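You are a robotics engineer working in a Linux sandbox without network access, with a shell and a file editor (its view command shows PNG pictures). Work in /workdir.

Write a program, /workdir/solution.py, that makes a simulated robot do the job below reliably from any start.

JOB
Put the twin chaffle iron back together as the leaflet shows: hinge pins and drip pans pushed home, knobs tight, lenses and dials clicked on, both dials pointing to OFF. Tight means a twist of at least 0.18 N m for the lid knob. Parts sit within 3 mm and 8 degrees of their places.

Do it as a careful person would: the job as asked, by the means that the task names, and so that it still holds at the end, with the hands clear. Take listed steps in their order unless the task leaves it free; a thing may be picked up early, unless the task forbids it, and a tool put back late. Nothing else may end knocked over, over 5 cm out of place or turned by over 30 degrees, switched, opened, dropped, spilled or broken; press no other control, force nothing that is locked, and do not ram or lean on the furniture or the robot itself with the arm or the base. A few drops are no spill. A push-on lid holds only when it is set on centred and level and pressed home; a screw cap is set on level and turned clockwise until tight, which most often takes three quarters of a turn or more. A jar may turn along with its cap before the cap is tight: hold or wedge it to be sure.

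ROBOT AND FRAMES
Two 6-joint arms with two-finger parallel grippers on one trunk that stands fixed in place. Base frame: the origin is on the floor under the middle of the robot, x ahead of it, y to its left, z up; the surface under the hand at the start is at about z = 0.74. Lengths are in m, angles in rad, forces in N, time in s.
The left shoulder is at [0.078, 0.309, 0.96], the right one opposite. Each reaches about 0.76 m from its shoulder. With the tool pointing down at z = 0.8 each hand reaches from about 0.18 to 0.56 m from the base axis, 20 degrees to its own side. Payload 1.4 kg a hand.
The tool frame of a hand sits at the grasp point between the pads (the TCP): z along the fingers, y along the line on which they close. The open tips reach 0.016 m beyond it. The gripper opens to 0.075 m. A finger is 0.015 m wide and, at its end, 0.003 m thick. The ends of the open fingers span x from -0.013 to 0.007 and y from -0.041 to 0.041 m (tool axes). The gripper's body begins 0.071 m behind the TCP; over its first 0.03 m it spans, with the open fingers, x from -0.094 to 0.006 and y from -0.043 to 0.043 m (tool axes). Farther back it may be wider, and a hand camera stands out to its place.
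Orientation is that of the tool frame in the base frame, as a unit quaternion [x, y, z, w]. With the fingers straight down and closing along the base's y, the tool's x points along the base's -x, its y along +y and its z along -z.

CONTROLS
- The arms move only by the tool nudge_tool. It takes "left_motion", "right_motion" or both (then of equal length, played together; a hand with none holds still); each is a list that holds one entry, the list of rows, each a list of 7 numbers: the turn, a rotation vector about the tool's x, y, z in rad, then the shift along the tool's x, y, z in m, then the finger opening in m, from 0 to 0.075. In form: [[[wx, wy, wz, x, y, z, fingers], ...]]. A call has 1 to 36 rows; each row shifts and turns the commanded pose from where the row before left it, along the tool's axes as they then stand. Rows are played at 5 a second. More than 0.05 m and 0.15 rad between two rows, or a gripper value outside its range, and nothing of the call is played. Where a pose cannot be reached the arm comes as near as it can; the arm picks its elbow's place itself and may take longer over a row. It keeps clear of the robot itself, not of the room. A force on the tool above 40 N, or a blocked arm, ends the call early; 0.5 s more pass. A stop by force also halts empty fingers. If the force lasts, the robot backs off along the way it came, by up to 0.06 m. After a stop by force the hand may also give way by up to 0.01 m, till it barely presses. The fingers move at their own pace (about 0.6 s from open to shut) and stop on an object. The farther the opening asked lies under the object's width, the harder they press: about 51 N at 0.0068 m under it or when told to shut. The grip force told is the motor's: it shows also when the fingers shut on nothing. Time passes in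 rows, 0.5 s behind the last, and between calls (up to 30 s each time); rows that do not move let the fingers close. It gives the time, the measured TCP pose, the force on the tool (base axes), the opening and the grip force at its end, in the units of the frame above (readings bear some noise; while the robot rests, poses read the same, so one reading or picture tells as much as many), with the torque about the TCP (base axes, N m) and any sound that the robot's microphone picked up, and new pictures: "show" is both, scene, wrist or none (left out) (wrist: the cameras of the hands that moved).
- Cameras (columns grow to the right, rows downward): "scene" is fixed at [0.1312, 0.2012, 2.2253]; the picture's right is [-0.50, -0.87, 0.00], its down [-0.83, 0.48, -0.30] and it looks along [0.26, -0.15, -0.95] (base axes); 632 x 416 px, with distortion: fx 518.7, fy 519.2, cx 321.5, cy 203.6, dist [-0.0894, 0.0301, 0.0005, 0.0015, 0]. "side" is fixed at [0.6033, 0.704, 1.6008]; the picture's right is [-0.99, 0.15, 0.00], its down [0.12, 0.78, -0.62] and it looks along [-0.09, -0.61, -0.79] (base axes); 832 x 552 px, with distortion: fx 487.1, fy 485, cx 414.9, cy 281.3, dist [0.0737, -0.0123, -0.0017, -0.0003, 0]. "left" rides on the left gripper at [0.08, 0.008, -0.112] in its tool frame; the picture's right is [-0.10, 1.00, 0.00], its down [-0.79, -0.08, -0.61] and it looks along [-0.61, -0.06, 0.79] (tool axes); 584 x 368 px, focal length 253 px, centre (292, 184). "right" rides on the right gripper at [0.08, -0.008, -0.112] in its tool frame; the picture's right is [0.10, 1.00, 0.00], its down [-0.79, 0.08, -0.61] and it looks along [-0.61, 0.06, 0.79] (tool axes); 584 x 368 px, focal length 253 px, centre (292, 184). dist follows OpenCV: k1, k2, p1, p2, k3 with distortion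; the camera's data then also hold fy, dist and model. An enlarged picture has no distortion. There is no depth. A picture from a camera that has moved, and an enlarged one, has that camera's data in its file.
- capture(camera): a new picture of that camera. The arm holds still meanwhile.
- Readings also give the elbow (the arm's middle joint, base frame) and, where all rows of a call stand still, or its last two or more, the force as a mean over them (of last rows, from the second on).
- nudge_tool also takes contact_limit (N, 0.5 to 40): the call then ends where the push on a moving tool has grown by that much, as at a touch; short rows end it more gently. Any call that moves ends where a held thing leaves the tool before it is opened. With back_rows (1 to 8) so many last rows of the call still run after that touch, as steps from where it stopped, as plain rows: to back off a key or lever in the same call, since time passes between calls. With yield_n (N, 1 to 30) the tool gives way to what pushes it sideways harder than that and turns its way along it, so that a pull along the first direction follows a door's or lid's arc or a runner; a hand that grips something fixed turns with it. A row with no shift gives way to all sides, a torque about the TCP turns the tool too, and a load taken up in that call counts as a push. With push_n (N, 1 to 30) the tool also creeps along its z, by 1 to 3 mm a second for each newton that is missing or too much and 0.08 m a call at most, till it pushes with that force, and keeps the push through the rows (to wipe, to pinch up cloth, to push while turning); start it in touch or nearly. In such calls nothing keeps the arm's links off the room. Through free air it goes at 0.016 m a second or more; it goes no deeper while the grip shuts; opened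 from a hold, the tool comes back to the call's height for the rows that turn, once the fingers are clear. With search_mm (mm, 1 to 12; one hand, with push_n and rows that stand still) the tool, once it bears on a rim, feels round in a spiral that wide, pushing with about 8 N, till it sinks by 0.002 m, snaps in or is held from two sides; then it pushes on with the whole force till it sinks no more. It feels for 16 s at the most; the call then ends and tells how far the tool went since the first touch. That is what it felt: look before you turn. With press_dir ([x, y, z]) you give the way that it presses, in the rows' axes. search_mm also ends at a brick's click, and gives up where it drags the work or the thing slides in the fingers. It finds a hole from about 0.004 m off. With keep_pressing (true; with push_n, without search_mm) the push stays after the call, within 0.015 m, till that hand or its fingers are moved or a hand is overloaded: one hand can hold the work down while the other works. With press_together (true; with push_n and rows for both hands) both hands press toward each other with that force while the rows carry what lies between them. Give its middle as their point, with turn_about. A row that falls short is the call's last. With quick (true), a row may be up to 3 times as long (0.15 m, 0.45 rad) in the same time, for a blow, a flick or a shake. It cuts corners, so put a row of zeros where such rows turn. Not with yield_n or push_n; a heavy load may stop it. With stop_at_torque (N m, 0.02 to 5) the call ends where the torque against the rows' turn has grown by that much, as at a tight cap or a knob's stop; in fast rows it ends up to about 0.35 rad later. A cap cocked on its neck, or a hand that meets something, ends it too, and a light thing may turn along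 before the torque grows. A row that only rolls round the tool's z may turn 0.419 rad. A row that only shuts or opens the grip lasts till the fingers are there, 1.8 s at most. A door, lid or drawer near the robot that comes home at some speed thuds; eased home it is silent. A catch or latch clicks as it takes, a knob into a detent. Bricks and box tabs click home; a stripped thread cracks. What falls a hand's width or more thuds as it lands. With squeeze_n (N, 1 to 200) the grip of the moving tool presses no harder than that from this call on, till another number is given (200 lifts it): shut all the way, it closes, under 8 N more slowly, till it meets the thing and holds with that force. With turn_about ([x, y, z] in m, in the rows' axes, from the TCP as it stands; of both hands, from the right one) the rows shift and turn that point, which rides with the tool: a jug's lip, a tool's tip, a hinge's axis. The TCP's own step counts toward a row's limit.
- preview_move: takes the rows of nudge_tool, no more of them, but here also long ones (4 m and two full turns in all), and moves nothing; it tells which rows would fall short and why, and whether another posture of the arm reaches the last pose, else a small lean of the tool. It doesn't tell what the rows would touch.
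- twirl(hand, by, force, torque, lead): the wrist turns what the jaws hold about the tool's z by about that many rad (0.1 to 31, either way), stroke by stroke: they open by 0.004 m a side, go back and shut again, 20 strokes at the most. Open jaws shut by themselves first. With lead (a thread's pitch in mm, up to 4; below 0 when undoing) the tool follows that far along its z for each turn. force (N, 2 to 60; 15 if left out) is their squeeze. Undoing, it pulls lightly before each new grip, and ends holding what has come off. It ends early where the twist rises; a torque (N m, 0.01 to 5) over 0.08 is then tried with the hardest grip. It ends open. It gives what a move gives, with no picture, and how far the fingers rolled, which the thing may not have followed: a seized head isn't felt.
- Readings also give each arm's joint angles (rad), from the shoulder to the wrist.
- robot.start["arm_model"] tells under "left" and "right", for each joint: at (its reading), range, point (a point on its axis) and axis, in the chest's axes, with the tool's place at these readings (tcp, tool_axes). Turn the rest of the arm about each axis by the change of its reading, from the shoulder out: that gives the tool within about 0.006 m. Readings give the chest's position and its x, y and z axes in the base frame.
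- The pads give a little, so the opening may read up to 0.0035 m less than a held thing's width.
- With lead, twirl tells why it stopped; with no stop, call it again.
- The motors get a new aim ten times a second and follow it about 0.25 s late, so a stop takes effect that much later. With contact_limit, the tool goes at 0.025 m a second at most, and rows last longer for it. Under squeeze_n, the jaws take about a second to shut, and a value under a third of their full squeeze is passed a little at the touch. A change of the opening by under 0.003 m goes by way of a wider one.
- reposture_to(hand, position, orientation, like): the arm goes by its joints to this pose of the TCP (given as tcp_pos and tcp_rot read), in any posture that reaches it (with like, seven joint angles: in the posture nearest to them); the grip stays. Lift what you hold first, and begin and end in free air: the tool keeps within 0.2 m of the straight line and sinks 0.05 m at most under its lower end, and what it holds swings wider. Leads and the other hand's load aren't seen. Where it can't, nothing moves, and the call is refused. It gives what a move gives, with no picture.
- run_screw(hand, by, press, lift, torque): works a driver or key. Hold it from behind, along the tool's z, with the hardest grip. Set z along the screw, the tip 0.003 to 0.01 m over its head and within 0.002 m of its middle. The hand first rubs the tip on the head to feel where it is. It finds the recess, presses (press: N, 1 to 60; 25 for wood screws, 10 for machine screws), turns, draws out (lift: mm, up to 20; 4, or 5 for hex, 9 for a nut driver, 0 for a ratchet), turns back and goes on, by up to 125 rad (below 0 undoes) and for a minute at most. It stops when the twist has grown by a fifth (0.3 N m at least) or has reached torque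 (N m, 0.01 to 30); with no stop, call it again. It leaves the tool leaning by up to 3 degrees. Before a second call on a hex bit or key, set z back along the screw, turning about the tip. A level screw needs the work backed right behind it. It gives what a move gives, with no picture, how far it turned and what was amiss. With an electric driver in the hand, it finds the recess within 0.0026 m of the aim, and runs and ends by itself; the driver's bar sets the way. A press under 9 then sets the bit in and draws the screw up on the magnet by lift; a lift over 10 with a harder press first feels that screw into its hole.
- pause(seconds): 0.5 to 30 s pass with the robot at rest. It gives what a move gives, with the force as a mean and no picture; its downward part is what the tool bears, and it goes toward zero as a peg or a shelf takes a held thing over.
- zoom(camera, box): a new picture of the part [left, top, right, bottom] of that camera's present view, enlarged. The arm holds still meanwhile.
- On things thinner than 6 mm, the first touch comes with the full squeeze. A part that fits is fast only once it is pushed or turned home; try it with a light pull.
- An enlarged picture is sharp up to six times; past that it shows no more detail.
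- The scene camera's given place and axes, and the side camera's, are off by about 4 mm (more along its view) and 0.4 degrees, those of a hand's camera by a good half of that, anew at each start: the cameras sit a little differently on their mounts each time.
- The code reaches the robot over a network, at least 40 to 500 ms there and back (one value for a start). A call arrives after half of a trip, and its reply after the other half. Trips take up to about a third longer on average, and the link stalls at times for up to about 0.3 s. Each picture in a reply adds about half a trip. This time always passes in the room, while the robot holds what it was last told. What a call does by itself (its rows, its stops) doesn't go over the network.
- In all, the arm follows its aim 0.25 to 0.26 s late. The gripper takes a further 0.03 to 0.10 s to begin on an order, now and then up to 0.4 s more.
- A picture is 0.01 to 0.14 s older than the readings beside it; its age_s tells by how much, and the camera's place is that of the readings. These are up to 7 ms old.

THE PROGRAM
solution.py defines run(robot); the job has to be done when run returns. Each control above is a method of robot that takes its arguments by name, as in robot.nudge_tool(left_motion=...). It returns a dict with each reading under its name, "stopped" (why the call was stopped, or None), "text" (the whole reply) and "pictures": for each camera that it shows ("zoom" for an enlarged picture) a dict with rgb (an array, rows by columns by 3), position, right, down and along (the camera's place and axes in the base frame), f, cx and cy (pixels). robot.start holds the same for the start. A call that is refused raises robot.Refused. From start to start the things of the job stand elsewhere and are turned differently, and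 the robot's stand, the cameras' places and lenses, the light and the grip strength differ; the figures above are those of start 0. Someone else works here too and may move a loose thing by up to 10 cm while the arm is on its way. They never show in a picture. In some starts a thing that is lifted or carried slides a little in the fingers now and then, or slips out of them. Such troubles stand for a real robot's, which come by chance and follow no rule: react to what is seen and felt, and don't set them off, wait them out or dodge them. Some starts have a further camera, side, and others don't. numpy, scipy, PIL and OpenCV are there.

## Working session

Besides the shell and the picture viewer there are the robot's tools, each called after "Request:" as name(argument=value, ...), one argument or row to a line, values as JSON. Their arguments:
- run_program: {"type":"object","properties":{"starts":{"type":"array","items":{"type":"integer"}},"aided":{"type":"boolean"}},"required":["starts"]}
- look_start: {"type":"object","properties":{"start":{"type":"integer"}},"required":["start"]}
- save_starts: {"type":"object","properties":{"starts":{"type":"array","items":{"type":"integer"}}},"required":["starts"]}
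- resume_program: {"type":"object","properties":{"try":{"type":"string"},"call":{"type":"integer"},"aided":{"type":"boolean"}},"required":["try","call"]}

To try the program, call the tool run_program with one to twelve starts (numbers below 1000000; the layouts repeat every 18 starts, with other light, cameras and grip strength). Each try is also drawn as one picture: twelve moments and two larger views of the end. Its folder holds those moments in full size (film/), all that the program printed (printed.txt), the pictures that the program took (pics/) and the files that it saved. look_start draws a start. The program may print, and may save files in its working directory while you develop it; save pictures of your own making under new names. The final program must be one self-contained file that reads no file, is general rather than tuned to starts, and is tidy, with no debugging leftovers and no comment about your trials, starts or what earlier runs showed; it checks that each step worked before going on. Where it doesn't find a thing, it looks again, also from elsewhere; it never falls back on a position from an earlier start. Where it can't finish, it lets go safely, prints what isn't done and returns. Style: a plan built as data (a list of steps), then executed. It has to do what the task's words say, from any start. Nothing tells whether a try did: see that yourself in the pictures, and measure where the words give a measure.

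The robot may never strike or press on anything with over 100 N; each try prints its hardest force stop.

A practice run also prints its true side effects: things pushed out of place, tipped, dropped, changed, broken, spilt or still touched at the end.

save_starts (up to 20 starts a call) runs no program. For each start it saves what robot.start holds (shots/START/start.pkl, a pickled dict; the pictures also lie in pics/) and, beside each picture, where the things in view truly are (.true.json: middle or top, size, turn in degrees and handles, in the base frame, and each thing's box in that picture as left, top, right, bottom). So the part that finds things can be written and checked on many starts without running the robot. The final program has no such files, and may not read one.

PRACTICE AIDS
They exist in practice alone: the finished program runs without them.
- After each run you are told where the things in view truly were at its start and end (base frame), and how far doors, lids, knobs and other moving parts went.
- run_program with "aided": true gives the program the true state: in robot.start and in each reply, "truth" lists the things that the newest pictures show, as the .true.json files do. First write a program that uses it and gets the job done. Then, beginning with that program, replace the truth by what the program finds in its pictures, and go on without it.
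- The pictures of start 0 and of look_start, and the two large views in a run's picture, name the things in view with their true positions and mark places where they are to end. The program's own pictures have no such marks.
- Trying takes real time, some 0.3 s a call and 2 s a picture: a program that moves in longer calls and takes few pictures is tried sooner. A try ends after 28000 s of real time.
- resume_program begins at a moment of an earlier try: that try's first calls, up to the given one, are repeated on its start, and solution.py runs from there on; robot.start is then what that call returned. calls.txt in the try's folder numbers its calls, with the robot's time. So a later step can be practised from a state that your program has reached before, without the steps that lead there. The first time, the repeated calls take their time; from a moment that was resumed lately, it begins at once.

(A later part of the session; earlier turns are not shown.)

```bash
cd /workdir; cat src/j_planner.py
```

```text
# ---------------------------------------------------------------- choosing hands, grips and stopovers

@dataclass
class Move:
    """A hand takes a thing to the stopover or, with none, to its seat, by one of its usual grips or of those given."""
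    cost: float
    hand: Hand
    thing: Thing
    grip: int
    stopover: np.ndarray = None
    grips: Grips = None

    @property
    def dragged(self):
        return self.grips is not None and self.grips is self.thing.kind.drags


def cheapest(moves):
    return min((move for move in moves if np.isfinite(move.cost)), key=lambda move: move.cost, default=None)


def sample(costs, below, most):
    """The ranks of so many costs at most, picked evenly from those below a bound."""
    ranks = np.flatnonzero(costs < below)
    return ranks[np.random.default_rng(0).permutation(len(ranks))[:most]]


def swept(shape, *poses):
    """The solid that a shape fills on a straight way through these poses."""
    zone = Shape(1)
    zone.solid(np.vstack([apply(pose, shape.hull) for pose in poses]) / MM)
    return zone, np.eye(4)


def seatings(step):
    """Poses in the base's frame at which a part may be let go, each with a cost."""
    rolls = {0: 0, 60: 1, -60: 1, 30: 4, -30: 4, 15: 4, -15: 4, 45: 4, -45: 4} if step.kind is PIN else {0: 0}
    shorts = (6, 12, 18) if step.finish == "shove" else (0,)
    return [(raised(step.short_of(short * MM, roll * DEG), MM * (step.kind is PAN)), cost + short / 8)
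            for roll, cost in rolls.items() for short in shorts]


def touches(point, way, depth):
    """Poses at which the shut fingertips, reaching this deep below a point, touch it when they come along the way.

    A pose costs more the higher up on the fingers the touch is.
    """
    family = fingertips([point / MM - (0, 0, depth / MM)])
    z, least, most, thick = np.array(FINGER)[::-1].T
    cuts = np.linspace(16, -30, 24)
    outline = np.vstack([np.c_[np.interp(cuts, z, x), side * np.interp(cuts, z, y), cuts]
                         for x, y in ((least, 0 * thick + 3), (most, thick)) for side in (1, -1)]) * MM
    points = apply(family.poses, outline) - point
    ahead = np.where(points[..., 2] < depth, points @ way, -1)
    family.poses[:, :3, 3] -= np.outer(ahead.max(1), way)
    family.costs += (ahead.max(1) - np.where(points[..., 2] < 0, ahead, -1).max(1)) / (2 * MM)
    return family


class Planner:
    """Rates tool poses by costs, which are infinite for those that cannot be taken, and picks the cheapest."""

    def __init__(self, world, hands):
        self.world, self.hands, self.shunned = world, hands, []

    def reach_costs(self, hand, tools):
        """The cost for being near a joint's end or like a pose at which something went wrong."""
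        room = np.minimum(hand.calibration.room(tools), hand.calibration.room(backed(tools, 0.02)) + 0.03)
        costs = np.where(room > 0.007, (0.14 / np.maximum(room, 0.007)) ** 2, np.inf)
        for pose in self.shunned:
            unlike = np.linalg.norm(tools[..., :3, :3] - pose[:3, :3], axis=(-2, -1))
            costs += 8 * np.exp(-(unlike / 0.35) ** 2) * (np.linalg.norm(tools[..., :2, 3] - pose[:2, 3], axis=-1) < 0.04)
        return costs

    def gap_costs(self, tools, openings, solids, costs):
        """Adds the cost for being near the table or these solids, and for having the camera's view blocked by them."""
        costs = costs + np.zeros(len(tools))
        for opening in np.unique(openings):
            pick = np.flatnonzero(np.isfinite(costs) & (openings == opening))
            gaps = self.world.gaps(tools[pick], hand_balls(min(opening, WIDE)), solids, 5 * MM) / MM
            costs[pick] += np.where(gaps > -3.5, np.interp(gaps, (-3.5, -1.5, 0.3, 1, 2, 5), (400, 60, 8, 2.5, 1, 0)), np.inf)
        pick = np.isfinite(costs)
        costs[pick] += np.interp(self.world.gaps(tools[pick], LINE_OF_SIGHT, solids, 5 * MM) / MM, (-8, 4), (5, 0))
        return costs

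    def costs(self, hand, tools, openings, solids, costs=0.0):
        costs = self.gap_costs(tools, openings, solids, costs + self.reach_costs(hand, tools))
        pick = np.flatnonzero(np.isfinite(costs))
        costs[pick[hand.wrist_gaps(tools[pick], solids) < 0.01]] = np.inf
        return costs

    def take_costs(self, hand, thing, pose, costs=0.0, zones=()):
        grips = thing.kind.grips
        return self.costs(hand, pose @ grips.poses, grips.openings, [*self.world.solids(thing), *zones], costs + grips.costs)

    def best_take(self, thing):
        return cheapest(Move(costs.min(), hand, thing, costs.argmin())
                        for hand in self.hands for costs in [self.take_costs(hand, thing, thing.pose)])

    # ---- seats

    def seat_costs(self, hand, step, seats, grips, widths, solids):
        """Costs of putting a part on each of these seats with the grip of the same rank, over the whole way in."""
        base = self.world.base.pose
        entries = step.seat[:3, 3] - step.way * (step.entry + 4) * MM
        starts = seats.copy()
        starts[:, :3, 3] += np.outer((entries - seats[:, :3, 3]) @ step.way, step.way)
        costs = 0.5 * self.costs(hand, base @ starts @ grips, widths, solids)
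        return self.costs(hand, base @ seats @ grips, widths + PLAY, solids, costs)

    def best_seat_costs(self, hand, step, solids):
        """For each grip of a step's part, the cost of its best way into the seat."""
        grips = step.kind.grips
        costs = np.min([cost + self.seat_costs(hand, step, np.tile(seat, (len(grips.poses), 1, 1)), grips.poses, grips.widths, solids)
                        for seat, cost in seatings(step)], axis=0)
        return costs if step.kind.repeat else np.tile(costs.reshape(len(ANY), -1).min(0), len(ANY))

    def best_seat(self, hand, step, near=None):
        """The best seat for the part as the hand now holds it; one that is turned little from a given pose."""
        yaws = [0] if step.kind.repeat else np.arange(0, 360, 5) * DEG
        seats, costs = map(np.array, zip(*[(seat @ turn(2, yaw), cost) for seat, cost in seatings(step) for yaw in yaws]))
        if near is not None:
            costs = costs + 10 * np.linalg.norm((self.world.base.pose @ seats - near)[:, :3, :3], axis=(1, 2))
        costs = costs + self.seat_costs(hand, step, seats, inverse(hand.held), np.full(len(seats), hand.width),
                                        self.world.solids(hand.load))
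        if np.isinf(costs.min()):
            raise Setback(f"the {step} cannot be put in from this grip")
        return seats[costs.argmin()]

    def best_push(self, thing, point, way, distance, depth):
        """The hand and its first pose for pushing a thing at this point by this distance along the way."""
        family, best = touches(point, way, depth), []
        for hand in self.hands:
            costs = family.costs
            for along in (-8 * MM, distance / 2, distance + 3 * MM):
                costs = self.costs(hand, shift(along * way) @ family.poses, family.widths, self.world.solids(thing), costs)
            best.append(Move(costs.min(), hand, thing, costs.argmin()))
        best = cheapest(best)
        if best is None:
            raise Setback(f"the {thing.step} cannot be pushed")
        note("push", best.hand.name, round(best.cost, 1), round(distance / MM, 1))
        return best.hand, family.poses[best.grip]

    def best_stroke(self, thing):
        """The hand and the row of grips, in a round thing's frame, by which it is turned clockwise farthest at a time."""
        grips, best = thing.kind.grips, []
        for hand in self.hands:
            costs = self.costs(hand, thing.pose @ grips.poses, grips.widths + 4 * PLAY, self.world.solids(thing), grips.costs)
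            for count in range(3, 16):
                runs = (np.arange(len(ANY))[:, None] - np.arange(count)) % len(ANY)
                runs = np.arange(len(costs)).reshape(len(ANY), -1)[runs].swapaxes(1, 2).reshape(-1, count)
                scores = costs[runs].max(1) + costs[runs].mean(1) + 40 / (count - 1)
                best.append(Move(scores.min(), hand, thing, runs[scores.argmin()]))
        best = cheapest(best)
        if best is None:
            raise Setback(f"the {thing.step} cannot be turned")
        note("stroke", best.hand.name, round(best.cost, 1), len(best.grip))
        span = (len(best.grip) - 1) * 10
        return best.hand, turn(2, -np.linspace(0, span, math.ceil(span / 7.4) + 1) * DEG) @ grips.poses[best.grip[0]]

    def viewpoints(self, thing):
        """Hands with poses from which they see a thing from above, the best first and each from another side."""
        top = apply(thing.pose, thing.kind.shape.hull).max(0)[2]
        family, choices = grips((np.r_[thing.pose[:2, 3], top + 0.04] / MM, 60, ANY, 0, 0)), []
        for hand in self.hands:
            costs = self.costs(hand, family.poses, family.widths, self.world.solids(), family.costs)
            choices += [(cost, hand, pose) for cost, pose in zip(costs, family.poses) if cost < 20]
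        while choices:
            _, hand, pose = min(choices, key=lambda choice: choice[0])
            yield hand, pose
            choices = [choice for choice in choices if choice[2][:3, 1] @ pose[:3, 1] < 0.6]

    # ---- moves over the table

    def lane(self, step):
        """The room that a part and the hand need before the seat."""
        base = self.world.base.pose
        return swept(step.kind.shape, base @ step.seat, base @ shift(-step.way * (step.entry + 50) * MM) @ step.seat)

    def stopovers(self, thing, zones):
        """Poses on the table where the thing would stand well clear of the edge, of these zones and of all else."""
        x, y, yaw = mesh(np.arange(0.2, 0.66, 0.02), np.arange(-0.6, 0.61, 0.025), np.arange(0, 360, 20) * DEG).T
        poses = flat_pose(x, y, TABLE, yaw)
        corners = thing.kind.shape.hull[:, :2]
        corners = np.vstack([corners[ConvexHull(corners).vertices], [0, 0]])
        free = np.zeros((500, 800), np.uint8)
        cv2.fillConvexPoly(free, ((self.world.top + (0, 0.8)) / (2 * MM))[:, ::-1].astype(np.int32), 1)
        for shape, pose in (*self.world.solids(thing), *zones, *(self.lane(step) for step in PLAN if step.kind is PAN)):
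            cv2.fillConvexPoly(free, cv2.convexHull(((apply(pose, shape.hull)[:, 1::-1] + (0.8, 0)) / (2 * MM)).astype(np.int32)), 0)
        room = cv2.distanceTransform(free, cv2.DIST_L2, 3) * 2 * MM
        outline = np.vstack([corners, 0.5 * (corners + np.roll(corners, 1, 0)), 0.5 * corners])
        cells = ((apply(poses, np.c_[outline, np.zeros(len(outline))])[..., :2] + (0, 0.8)) / (2 * MM)).astype(int)
        return poses[sample(-room[cells[..., 0], cells[..., 1]].min(1), -0.02, 700)]

    def via_stopover(self, thing, takes, gives, zones=()):
        """Good first carries to a stopover, given each hand's costs for taking and for seating by each grip."""
        poses, grips = self.stopovers(thing, zones), thing.kind.grips

        def quick(table):
            """For each stopover, the cost by reach alone."""
            best = np.full(len(poses), np.inf)
            for hand, costs in table.items():
                few = sample(costs, min(costs.min() + 10, 1e3), 30)
                best = np.minimum(best, (costs[few] + self.reach_costs(hand, poses[:, None] @ grips.poses[few])).min(1, initial=np.inf))
            return best

        way = 6 * np.linalg.norm(poses[:, :3, 3] - thing.pose[:3, 3], axis=1)
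        bounds, moves = quick(takes) + np.minimum(quick(gives), 50 + 50 * poses[:, 0, 3]) + way, []
        for i in np.argsort(bounds)[:40]:
            if np.isinf(bounds[i]) or sum(move.cost < 50 for move in moves) > 8:
                break
            onward = min(self.take_costs(hand, thing, poses[i], costs, zones).min() for hand, costs in gives.items())
            for hand, costs in takes.items():
                costs = self.take_costs(hand, thing, poses[i], costs - grips.costs)
                moves.append(Move(8 + costs.min() + min(onward, 50 + 50 * poses[i, 0, 3]) + way[i], hand, thing, costs.argmin(), poses[i]))
        return moves

    def leanings(self, thing, grip, opening):
        """The two most upright poses, each with a cost, at which a thing in this grip touches the table at the origin."""
        poses = hand_turn(0, np.arange(-90, 91, 5) * DEG) @ inverse(grip)
        corners = apply(poses, thing.kind.shape.hull)
        poses[:, :3, 3] -= np.c_[corners.mean(1)[:, :2], corners[..., 2].min(1)]
        costs = self.gap_costs(raised(poses @ grip, TABLE), np.full(len(poses), opening), [], 25 * np.arccos(np.clip(poses[:, 2, 2], -1, 1)))
        return [(costs[i], poses[i]) for i in np.argsort(costs)[:2]]

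    def release(self, hand, thing, grip, opening, poses):
        """The cost of the best of these poses for letting go of a thing in this grip, and that pose."""
        way = 20 * np.linalg.norm((poses - thing.pose)[:, :3, 3], axis=1)
        costs = self.costs(hand, poses @ grip, np.full(len(poses), opening), self.world.solids(thing), way)
        return costs.min(), poses[costs.argmin()]

    def turnovers(self, thing, zones):
        """Carries after which a tumbled thing is let go on the table, as nearly upright as can be."""
        holds, places, moves = thing.kind.holds, self.stopovers(thing, zones), []
        for hand in self.hands:
            takes = self.costs(hand, thing.pose @ holds.poses, holds.openings, self.world.solids(), holds.costs)
            choices = [(takes[grip] + cost, grip, pose) for grip in sample(takes, takes.min() + 30, 150)
                       for cost, pose in self.leanings(thing, holds.poses[grip], holds.openings[grip])]
            for cost, grip, pose in sorted(choices, key=lambda choice: choice[0])[:12]:
                more, pose = self.release(hand, thing, holds.poses[grip], holds.openings[grip], places @ pose)
                moves.append(Move(8 + cost + more, hand, thing, grip, pose, holds))
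        return moves

    def best_aside(self, thing, zones):
        """The carry that takes a thing to the table outside these zones, or None."""
        takes = {hand: self.take_costs(hand, thing, thing.pose) for hand in self.hands}
        moves = self.via_stopover(thing, takes, dict.fromkeys(self.hands, 0 * thing.kind.grips.costs), zones)
        if thing.askew and thing.step is None and all(move.cost > 30 for move in moves):
            moves += self.turnovers(thing, zones)
        return cheapest(moves)

    def best_rest(self, hand):
        """The pose on the table in which the held part is best set down; upright if that can be."""
        thing, grip, opening = hand.load, inverse(hand.held), hand.width + 2 * PLAY
        places = self.stopovers(thing, ())
        for _, lean in [(0, np.eye(4)), *self.leanings(thing, grip, opening)]:
            cost, pose = self.release(hand, thing, grip, opening, places @ lean)
            if np.isfinite(cost):
                return pose
        raise Setback(f"there is no room to set the {thing.kind.name} down")

    def drag_costs(self, hand, thing, solids):
        """The cost of each of a thing's drags, and the way toward the hand's shoulder; shut fingertips have to hook the thing."""
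        drags, way = thing.kind.drags, unit((shoulder(hand.side) - thing.pose[:3, 3]) * (1, 1, 0))
        tools = thing.pose @ drags.poses
        costs = drags.costs + self.reach_costs(hand, tools)
        hooks = np.flatnonzero(np.isfinite(costs) & (drags.widths == 0))
        tips = np.array([apply(tools[hooks], TIPS[None])[:, 0] + length * way for length in np.arange(0, 0.05, 0.002)])
        gaps = thing.kind.shape.distance(apply(inverse(thing.pose), tips.reshape(-1, 3))).reshape(len(tips), -1)
        costs[hooks[gaps.min(0) > 2.5 * MM]] = np.inf
        costs[np.argsort(costs)[2500:]] = np.inf
        return self.gap_costs(tools, drags.openings, [thing.solid, *solids], costs), way

    def drags(self, thing):
        """Ways to slide a thing over free table to where it is easier to grip."""
        drags, solids, moves = thing.kind.drags, self.world.solids(thing), []
        rim = thing.kind.shape.hull * (1, 1, 0) + (0, 0, 8 * MM)
        for hand in self.hands:
            starts, way = self.drag_costs(hand, thing, solids)
            few = np.argsort(starts)[:min(40, np.isfinite(starts).sum())]
            for length, angle in mesh((0.04, 0.07, 0.1), np.arange(0, 360, 20) * DEG) if len(few) else ():
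                path = np.array(line(thing.pose, shift(length * rotation(angle * UP) @ way) @ thing.pose, 6))
                if self.world.gaps(path, np.c_[rim, np.zeros(len(rim))], solids).min() > 6 * MM:
                    costs = starts[few] + 60 * abs(np.linalg.norm(path[-1, :2, 3] - shoulder(hand.side)[:2]) - 0.45)
                    for pose in path[[2, 5]]:
                        costs = costs + self.costs(hand, raised(pose, 3 * MM) @ drags.poses[few], 0 * few, solids) / 4
                    if np.isfinite(costs.min()):
                        onward = min(25, *(self.take_costs(other, thing, path[-1]).min() for other in self.hands))
                        moves.append(Move(12 + costs.min() + onward, hand, thing, few[costs.argmin()], path[-1], drags))
        return moves

    def best_move(self, step, things):
        """The next move that brings one of the things toward the step's seat, or None if none can be moved."""
        seat, moves = (self.world.base.pose @ step.seat)[:3, 3], []
        gives = {thing: {hand: self.best_seat_costs(hand, step, self.world.solids(thing)) for hand in self.hands} for thing in things}
        takes = {thing: {hand: self.take_costs(hand, thing, thing.pose) for hand in self.hands} for thing in things}
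        for thing, hand in itertools.product(things, self.hands):
            costs = takes[thing][hand] + gives[thing][hand] + 10 * np.linalg.norm(thing.pose[:3, 3] - seat)
            moves.append(Move(costs.min(), hand, thing, costs.argmin()))
        if all(move.cost > 16 for move in moves):
            for move in [move for thing in things for move in self.via_stopover(thing, takes[thing], gives[thing])]:
                move.cost += 10 * np.linalg.norm(move.stopover[:3, 3] - seat)
                moves.append(move)
        if step.kind.drags and all(move.cost > 35 for move in moves):
            moves += [move for thing in things if thing.step is None for move in self.drags(thing)]
        return cheapest(moves)

    # ---- where the base stands

    def seat_trouble(self, step):
        """A function that gives the cost of a step's best way in if the base were slid by a given shift."""
        base, grips = self.world.base.pose, step.kind.grips
        solids = [self.world.base.solid, *((done.kind.shape, base @ done.seat) for done in PLAN[:PLAN.index(step)])]
        seats, costs = map(np.array, zip(*seatings(step)))
        tools = ((base @ seats)[:, None] @ grips.poses).reshape(-1, 4, 4)
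        costs = costs[:, None] + self.gap_costs(raised(grips.poses, TABLE), grips.openings, [], grips.costs)
        costs = self.gap_costs(tools, np.tile(grips.widths + PLAY, len(seats)), solids, costs.ravel())
        few = sample(costs, costs.min() + 6, 250)
        back = shift(-base[:3, :3] @ step.way * step.entry * MM)
        return lambda slide: min((costs[few] + self.reach_costs(hand, slide @ tools[few])
                                  + 0.5 * self.reach_costs(hand, slide @ back @ tools[few])).min() for hand in self.hands)

    def take_trouble(self, thing):
        """A function that gives the cost of getting hold of a thing if the base, with its lids on, were slid by a given shift."""
        base, grips, choices = self.world.base.pose, thing.kind.grips, []
        iron = [self.world.base.solid, *((step.kind.shape, base @ step.seat) for step in PLAN if step.kind in (TEAL, YELLOW))]
        for hand in self.hands:
            costs = self.costs(hand, thing.pose @ grips.poses, grips.openings, self.world.fixed, grips.costs)
            few = sample(costs, 40, 60)
            choices.append((thing.pose @ grips.poses[few], costs[few]))
            if thing.kind.drags and thing.pose[0, 3] > base[0, 3]:
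                costs, way = self.drag_costs(hand, thing, self.world.fixed)
                few = sample(costs, costs.min() + 8, 60)
                choices.append((shift(0.045 * way) @ thing.pose @ thing.kind.drags.poses[few], costs[few] + 8))
        tools, costs = map(np.concatenate, zip(*choices))
        balls = hand_balls(grips.openings[0])

        def trouble(slide):
            gaps = self.world.gaps(raised(tools, 0.03), balls, [(shape, raised(slide @ pose, 0.03)) for shape, pose in iron])
            return (costs + np.interp(gaps / MM, (0, 4, 10, 22), (100, 25, 8, 0))).min(initial=np.inf)

        return trouble

    def best_slide(self, steps):
        """The drag of the base after which the seats of these steps and all parts are best in reach; None if it may stay."""
        base, drags = self.world.base, BASE.drags
        troubles = {step: self.seat_trouble(step) for step in steps}
        troubles.update({thing: self.take_trouble(thing) for thing in self.world.loose()})

        def worry(key, slide):
            return min(max(troubles[key](slide) - 4, 0) ** 2 / 8, 100)

        now = {key: worry(key, np.eye(4)) for key in troubles}
        note("trouble", [(key.kind.name, round(float(value))) for key, value in now.items() if value > 0.5])
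        hindrance = {thing: 5 + getattr(self.best_take(thing), "cost", np.inf) for thing in self.world.loose()}
        footprint = np.vstack([1.1 * BASE.shape.hull, *(step.short_of(step.entry * MM, 0)[:3, 3] for step in PLAN if step.kind is PAN)])
        choices, best = [], Move(sum(now.values()), None, base, 0)
        for slide in [shift(x, y, 0) for x, y in mesh(np.arange(-0.16, 0.05, 0.02), np.arange(-0.24, 0.25, 0.02)) if math.hypot(x, y) > 0.03]:
            in_way = self.world.within(swept(BASE.shape, base.pose, slide @ base.pose))
            cost = 10 + 30 * np.linalg.norm(slide[:3, 3]) + sum(hindrance[thing] for thing in in_way)
            cost += 3000 * max(self.world.overhang(apply(slide @ base.pose, footprint)).max(), 0)
            if cost < best.cost and all(BASE.shape.distance(apply(inverse(slide @ base.pose) @ pose, np.linspace(*shape.hull[[0, 4]], 20))).min()
                                        > 0.02 for shape, pose in self.world.fixed):
                choices.append((cost, slide, in_way))
        for cost, slide, in_way in sorted(choices, key=lambda choice: choice[0]):
            for key in sorted(now, key=now.get, reverse=True):
                if cost < best.cost and key not in in_way:
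                    cost += worry(key, slide)
            for hand in self.hands if cost < best.cost else ():
                costs = sum(self.reach_costs(hand, pose @ drags.poses) for pose in (base.pose, slide @ base.pose)) + drags.costs
                best = cheapest([best, Move(cost + costs.min(), hand, base, costs.argmin(), slide @ base.pose, drags)])
        return best if best.hand else None
```

```bash
cd /workdir; awk 'NR>=600' runs/047_start309/calls.txt | cut -c1-170 | head -130
```

```text
600 1325.3 s capture
601 1325.8 s zoom
602 1328.2 s nudge_tool
603 1331.2 s nudge_tool
604 1339.3 s nudge_tool
605 1344.9 s nudge_tool
606 1345.2 s zoom
607 1345.7 s zoom
608 1346.2 s capture
609 1346.6 s zoom
610 1347.1 s zoom
611 1347.5 s zoom
612 1348.0 s zoom
613 1348.4 s zoom
614 1348.8 s zoom
615 1349.3 s zoom
616 1349.8 s zoom
617 1372.8 s nudge_tool
618 1378.0 s nudge_tool
619 1378.3 s capture
620 1378.8 s zoom
621 1396.6 s nudge_tool
622 1401.9 s nudge_tool
623 1402.2 s capture
624 1402.6 s zoom
625 1403.1 s zoom
626 1403.6 s zoom
627 1404.0 s zoom
628 1404.5 s zoom
629 1404.9 s zoom
630 1405.4 s zoom
631 1405.8 s zoom
632 1407.5 s zoom
633 1407.9 s zoom
634 1408.4 s capture
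635 1408.8 s zoom
636 1409.3 s zoom
637 1409.7 s zoom
638 1410.2 s zoom
639 1410.7 s zoom
640 1411.1 s zoom
641 1411.5 s zoom
642 1412.0 s zoom
643 1440.3 s nudge_tool
644 1445.5 s nudge_tool
645 1445.8 s capture
646 1446.3 s zoom
647 1462.8 s nudge_tool
648 1468.0 s nudge_tool
649 1468.4 s capture
650 1468.8 s zoom
651 1469.3 s zoom
652 1469.8 s zoom
653 1470.2 s zoom
654 1470.6 s zoom
655 1471.1 s zoom
656 1471.5 s zoom
657 1472.0 s zoom
658 1474.1 s zoom
659 1474.6 s zoom
660 1475.0 s capture
661 1475.5 s zoom
662 1475.9 s zoom
663 1476.4 s zoom
664 1476.9 s zoom
665 1477.3 s zoom
666 1477.8 s zoom
667 1478.2 s zoom
668 1478.6 s zoom
669 1502.7 s nudge_tool
670 1508.2 s nudge_tool
671 1508.5 s capture
672 1509.0 s zoom
673 1529.0 s nudge_tool
674 1534.3 s nudge_tool
675 1534.7 s capture
676 1535.1 s zoom
677 1535.6 s zoom
678 1536.1 s zoom
679 1536.5 s zoom
680 1537.0 s zoom
681 1537.5 s zoom
682 1537.9 s zoom
683 1538.3 s zoom
684 1540.5 s zoom
685 1540.9 s zoom
686 1541.4 s capture
687 1541.8 s zoom
688 1542.3 s zoom
689 1542.8 s zoom
690 1543.2 s zoom
691 1543.7 s zoom
692 1544.2 s zoom
693 1544.6 s zoom
694 1545.1 s zoom
695 1568.3 s nudge_tool
696 1573.7 s nudge_tool
697 1574.0 s capture
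698 1574.5 s zoom
699 1592.6 s nudge_tool
700 1598.0 s nudge_tool
701 1598.3 s capture
702 1598.8 s zoom
703 1599.2 s zoom
704 1599.8 s zoom
705 1600.2 s zoom
706 1600.7 s zoom
707 1601.2 s zoom
708 1601.6 s zoom
709 1602.1 s zoom
710 1603.8 s zoom
711 1604.3 s zoom
712 1604.7 s capture
713 1605.2 s zoom
714 1605.7 s zoom
715 1606.1 s zoom
716 1606.6 s zoom
717 1607.0 s zoom
718 1607.5 s zoom
719 1608.0 s zoom
720 1608.4 s zoom
721 1631.8 s nudge_tool
722 1637.2 s nudge_tool
723 1637.5 s capture
724 1637.9 s zoom
725 1656.4 s nudge_tool
726 1661.8 s nudge_tool
727 1662.1 s capture
728 1662.5 s zoom
729 1663.0 s zoom
```

```bash
cd /workdir; awk 'NR>=510 && NR<=600' runs/047_start309/calls.txt | cut -c1-170 | paste - - - ; ls runs/047_start309/pics | grep png | tr '\n' ' ' | cut -c1-8000 | tail -c 4500
```

```text
510 1120.2 s zoom	511 1129.5 s nudge_tool	512 1132.3 s nudge_tool
513 1140.4 s nudge_tool	514 1141.8 s nudge_tool	515 1142.1 s capture
516 1142.7 s zoom	517 1145.1 s nudge_tool	518 1145.4 s capture
519 1145.9 s zoom	520 1148.5 s nudge_tool	521 1149.7 s nudge_tool
522 1150.0 s capture	523 1150.6 s zoom	524 1152.6 s nudge_tool
525 1157.8 s nudge_tool	526 1158.1 s capture	527 1158.7 s zoom
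528 1161.4 s nudge_tool	529 1163.0 s nudge_tool	530 1164.5 s nudge_tool
531 1167.3 s nudge_tool	532 1176.3 s nudge_tool	533 1179.5 s nudge_tool
534 1187.7 s nudge_tool	535 1193.3 s nudge_tool	536 1193.6 s capture
537 1194.3 s zoom	538 1196.9 s nudge_tool	539 1197.2 s capture
540 1197.8 s zoom	541 1200.6 s nudge_tool	542 1201.8 s nudge_tool
543 1202.1 s capture	544 1202.6 s zoom	545 1204.7 s nudge_tool
546 1212.2 s nudge_tool	547 1212.5 s capture	548 1213.0 s zoom
549 1214.9 s nudge_tool	550 1218.2 s nudge_tool	551 1219.8 s nudge_tool
552 1220.1 s capture	553 1220.7 s zoom	554 1222.7 s nudge_tool
555 1224.1 s nudge_tool	556 1225.8 s nudge_tool	557 1227.8 s nudge_tool
558 1229.6 s nudge_tool	559 1232.4 s nudge_tool	560 1234.3 s nudge_tool
561 1236.9 s nudge_tool	562 1238.7 s nudge_tool	563 1240.0 s nudge_tool
564 1243.0 s nudge_tool	565 1248.4 s nudge_tool	566 1248.7 s capture
567 1249.2 s zoom	568 1250.7 s nudge_tool	569 1253.5 s nudge_tool
570 1261.6 s nudge_tool	571 1267.0 s nudge_tool	572 1267.3 s capture
573 1267.7 s zoom	574 1268.2 s zoom	575 1268.7 s zoom
576 1269.1 s zoom	577 1269.6 s zoom	578 1270.0 s zoom
579 1270.5 s zoom	580 1270.9 s zoom	581 1280.7 s nudge_tool
582 1286.9 s nudge_tool	583 1287.2 s capture	584 1287.8 s zoom
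585 1289.2 s nudge_tool	586 1292.1 s nudge_tool	587 1300.2 s nudge_tool
588 1305.6 s nudge_tool	589 1305.9 s capture	590 1306.3 s zoom
591 1306.8 s zoom	592 1307.3 s zoom	593 1307.8 s zoom
594 1308.2 s zoom	595 1308.7 s zoom	596 1309.1 s zoom
597 1309.6 s zoom	598 1318.9 s nudge_tool	599 1325.0 s nudge_tool
600 1325.3 s capture		
m.png 185_left.png 186_zoom.png 189_left.png 190_zoom.png 193_left.png 194_zoom.png 197_left.png 198_zoom.png 210_right.png 211_zoom.png 213_right.png 214_zoom.png 219_right.png 220_zoom.png 224_right.png 225_zoom.png 227_right.png 228_zoom.png 236_right.png 237_zoom.png 241_left.png 242_zoom.png 245_left.png 246_zoom.png 250_left.png 251_zoom.png 255_left.png 256_zoom.png 259_left.png 261_zoom.png 270_left.png 271_zoom.png 276_right.png 277_zoom.png 279_right.png 280_zoom.png 283_right.png 284_zoom.png 287_right.png 288_zoom.png 300_left.png 301_zoom.png 303_left.png 304_zoom.png 309_left.png 310_zoom.png 313_left.png 314_zoom.png 317_left.png 318_zoom.png 330_left.png 331_zoom.png 348_left.png 349_zoom.png 351_left.png 352_zoom.png 354_left.png 355_zoom.png 357_left.png 358_zoom.png 363_left.png 364_zoom.png 368_left.png 369_zoom.png 375_left.png 376_zoom.png 378_left.png 379_zoom.png 382_left.png 383_zoom.png 386_left.png 387_zoom.png 392_left.png 393_zoom.png 400_left.png 401_zoom.png 407_right.png 408_zoom.png 410_right.png 411_zoom.png 415_right.png 416_zoom.png 425_zoom.png 426_zoom.png 427_scene.png 428_zoom.png 429_zoom.png 430_zoom.png 431_zoom.png 432_zoom.png 433_zoom.png 434_zoom.png 435_zoom.png 438_right.png 439_zoom.png 443_scene.png 444_zoom.png 445_zoom.png 446_zoom.png 447_zoom.png 448_zoom.png 449_zoom.png 450_zoom.png 451_zoom.png 454_left.png 455_zoom.png 460_right.png 461_zoom.png 464_right.png 465_zoom.png 468_right.png 469_zoom.png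 472_right.png 473_zoom.png 479_right.png 480_zoom.png 482_right.png 483_zoom.png 486_right.png 487_zoom.png 490_right.png 491_zoom.png 496_right.png 497_zoom.png 505_right.png 506_zoom.png 507_right.png 508_zoom.png 513_left.png 514_zoom.png 517_left.png 518_zoom.png 520_left.png 521_zoom.png 525_left.png 526_zoom.png 529_left.png 530_zoom.png 533_left.png 534_zoom.png 544_left.png 545_zoom.png 555_left.png 556_zoom.png 557_left.png 558_zoom.png 563_right.png 564_zoom.png 566_right.png 567_zoom.png 570_right.png 571_zoom.png 574_right.png 575_zoom.png 585_left.png 586_zoom.png 588_left.png 589_zoom.png 592_left.png 593_zoom.png 596_left.png 597_zoom.png 601_left.png 602_zoom.png 616_left.png 617_zoom.png 622_scene.png 623_zoom.png 624_zoom.png 625_zoom.png 626_zoom.png 627_zoom.png 628_zoom.png 629_zoom.png 630_zoom.png 633_left.png 634_zoom.png 639_scene.png 640_zoom.png 641_zoom.png 642_zoom.png 643_zoom.png 644_zoom.png 645_zoom.png 646_zoom.png 647_zoom.png 650_left.png 651_zoom.png 656_zoom.png 657_zoom.png 658_scene.png 659_zoom.png 660_zoom.png 661_zoom.png 662_zoom.png 663_zoom.png 664_zoom.png 665_zoom.png 666_zoom.png 669_left.png 670_zoom.png 673_scene.png 674_zoom.png 675_zoom.png 676_zoom.png 677_zoom.png 678_zoom.png 679_zoom.png 680_zoom.png 681_zoom.png 682_zoom.png 683_zoom.png 684_scene.png 685_zoom.png 686_zoom.png 687_zoom.png 688_zoom.png 689_zoom.png 690_zoom.png 691_zoom.png 692_zoom.png 695_left.png 696_zoom.png 699_scene.png 700_zoom.png 701_zoom.png 702_zoom.png 703_zoom.png 704_zoom.png 705_zoom.png 706_zoom.png 707_zoom.png 708_zoom.png 709_zoom.png 710_scene.png 711_zoom.png 712_zoom.png 713_zoom.png 714_zoom.png 715_zoom.png 716_zoom.png 717_zoom.png 718_zoom.png 721_left.png 722_zoom.png 725_scene.png 726_zoom.png 727_zoom.png 728_zoom.png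 729_zoom.png 730_zoom.png 731_zoom.png 732_zoom.png 733_zoom.png 734_zoom.png 735_zoom.png 736_scene.png 737_zoom.png 738_zoom.png 739_zoom.png 740_zoom.png 741_zoom.png 742_zoom.png 743_zoom.png 744_zoom.png 747_left.png 748_zoom.png 751_scene.png 752_zoom.png 753_zoom.png 754_zoom.png 755_zoom.png 756_zoom.png 757_zoom.png 758_zoom.png 759_zoom.png 760_zoom.png 761_zoom.png 762_scene.png 763_zoom.png 764_zoom.png 765_zoom.png 766_zoom.png 767_zoom.png 768_zoom.png 769_zoom.png 770_zoom.png 773_left.png 774_zoom.png 777_scene.png 778_zoom.png 779_zoom.png 780_zoom.png 781_zoom.png 782_zoom.png 783_zoom.png 784_zoom.png 785_zoom.png 786_zoom.png 787_zoom.png 788_scene.png 789_zoom.png 790_zoom.png 791_zoom.png 792_zoom.png 793_zoom.png 794_zoom.png 795_zoom.png 796_zoom.png 799_left.png 800_zoom.png 803_scene.png 804_zoom.png 805_zoom.png 806_zoom.png 807_zoom.png 808_zoom.png 809_zoom.png 810_zoom.png 811_zoom.png 812_zoom.png 813_zoom.png 814_scene.png 815_zoom.png 816_zoom.png 817_zoom.png 818_zoom.png 819_zoom.png 820_zoom.png 821_zoom.png 822_zoom.png 825_left.png 826_zoom.png 829_scene.png 830_zoom.png 831_zoom.png 832_zoom.png 833_zoom.png 834_zoom.png 835_zoom.png 836_zoom.png 837_zoom.png 
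```

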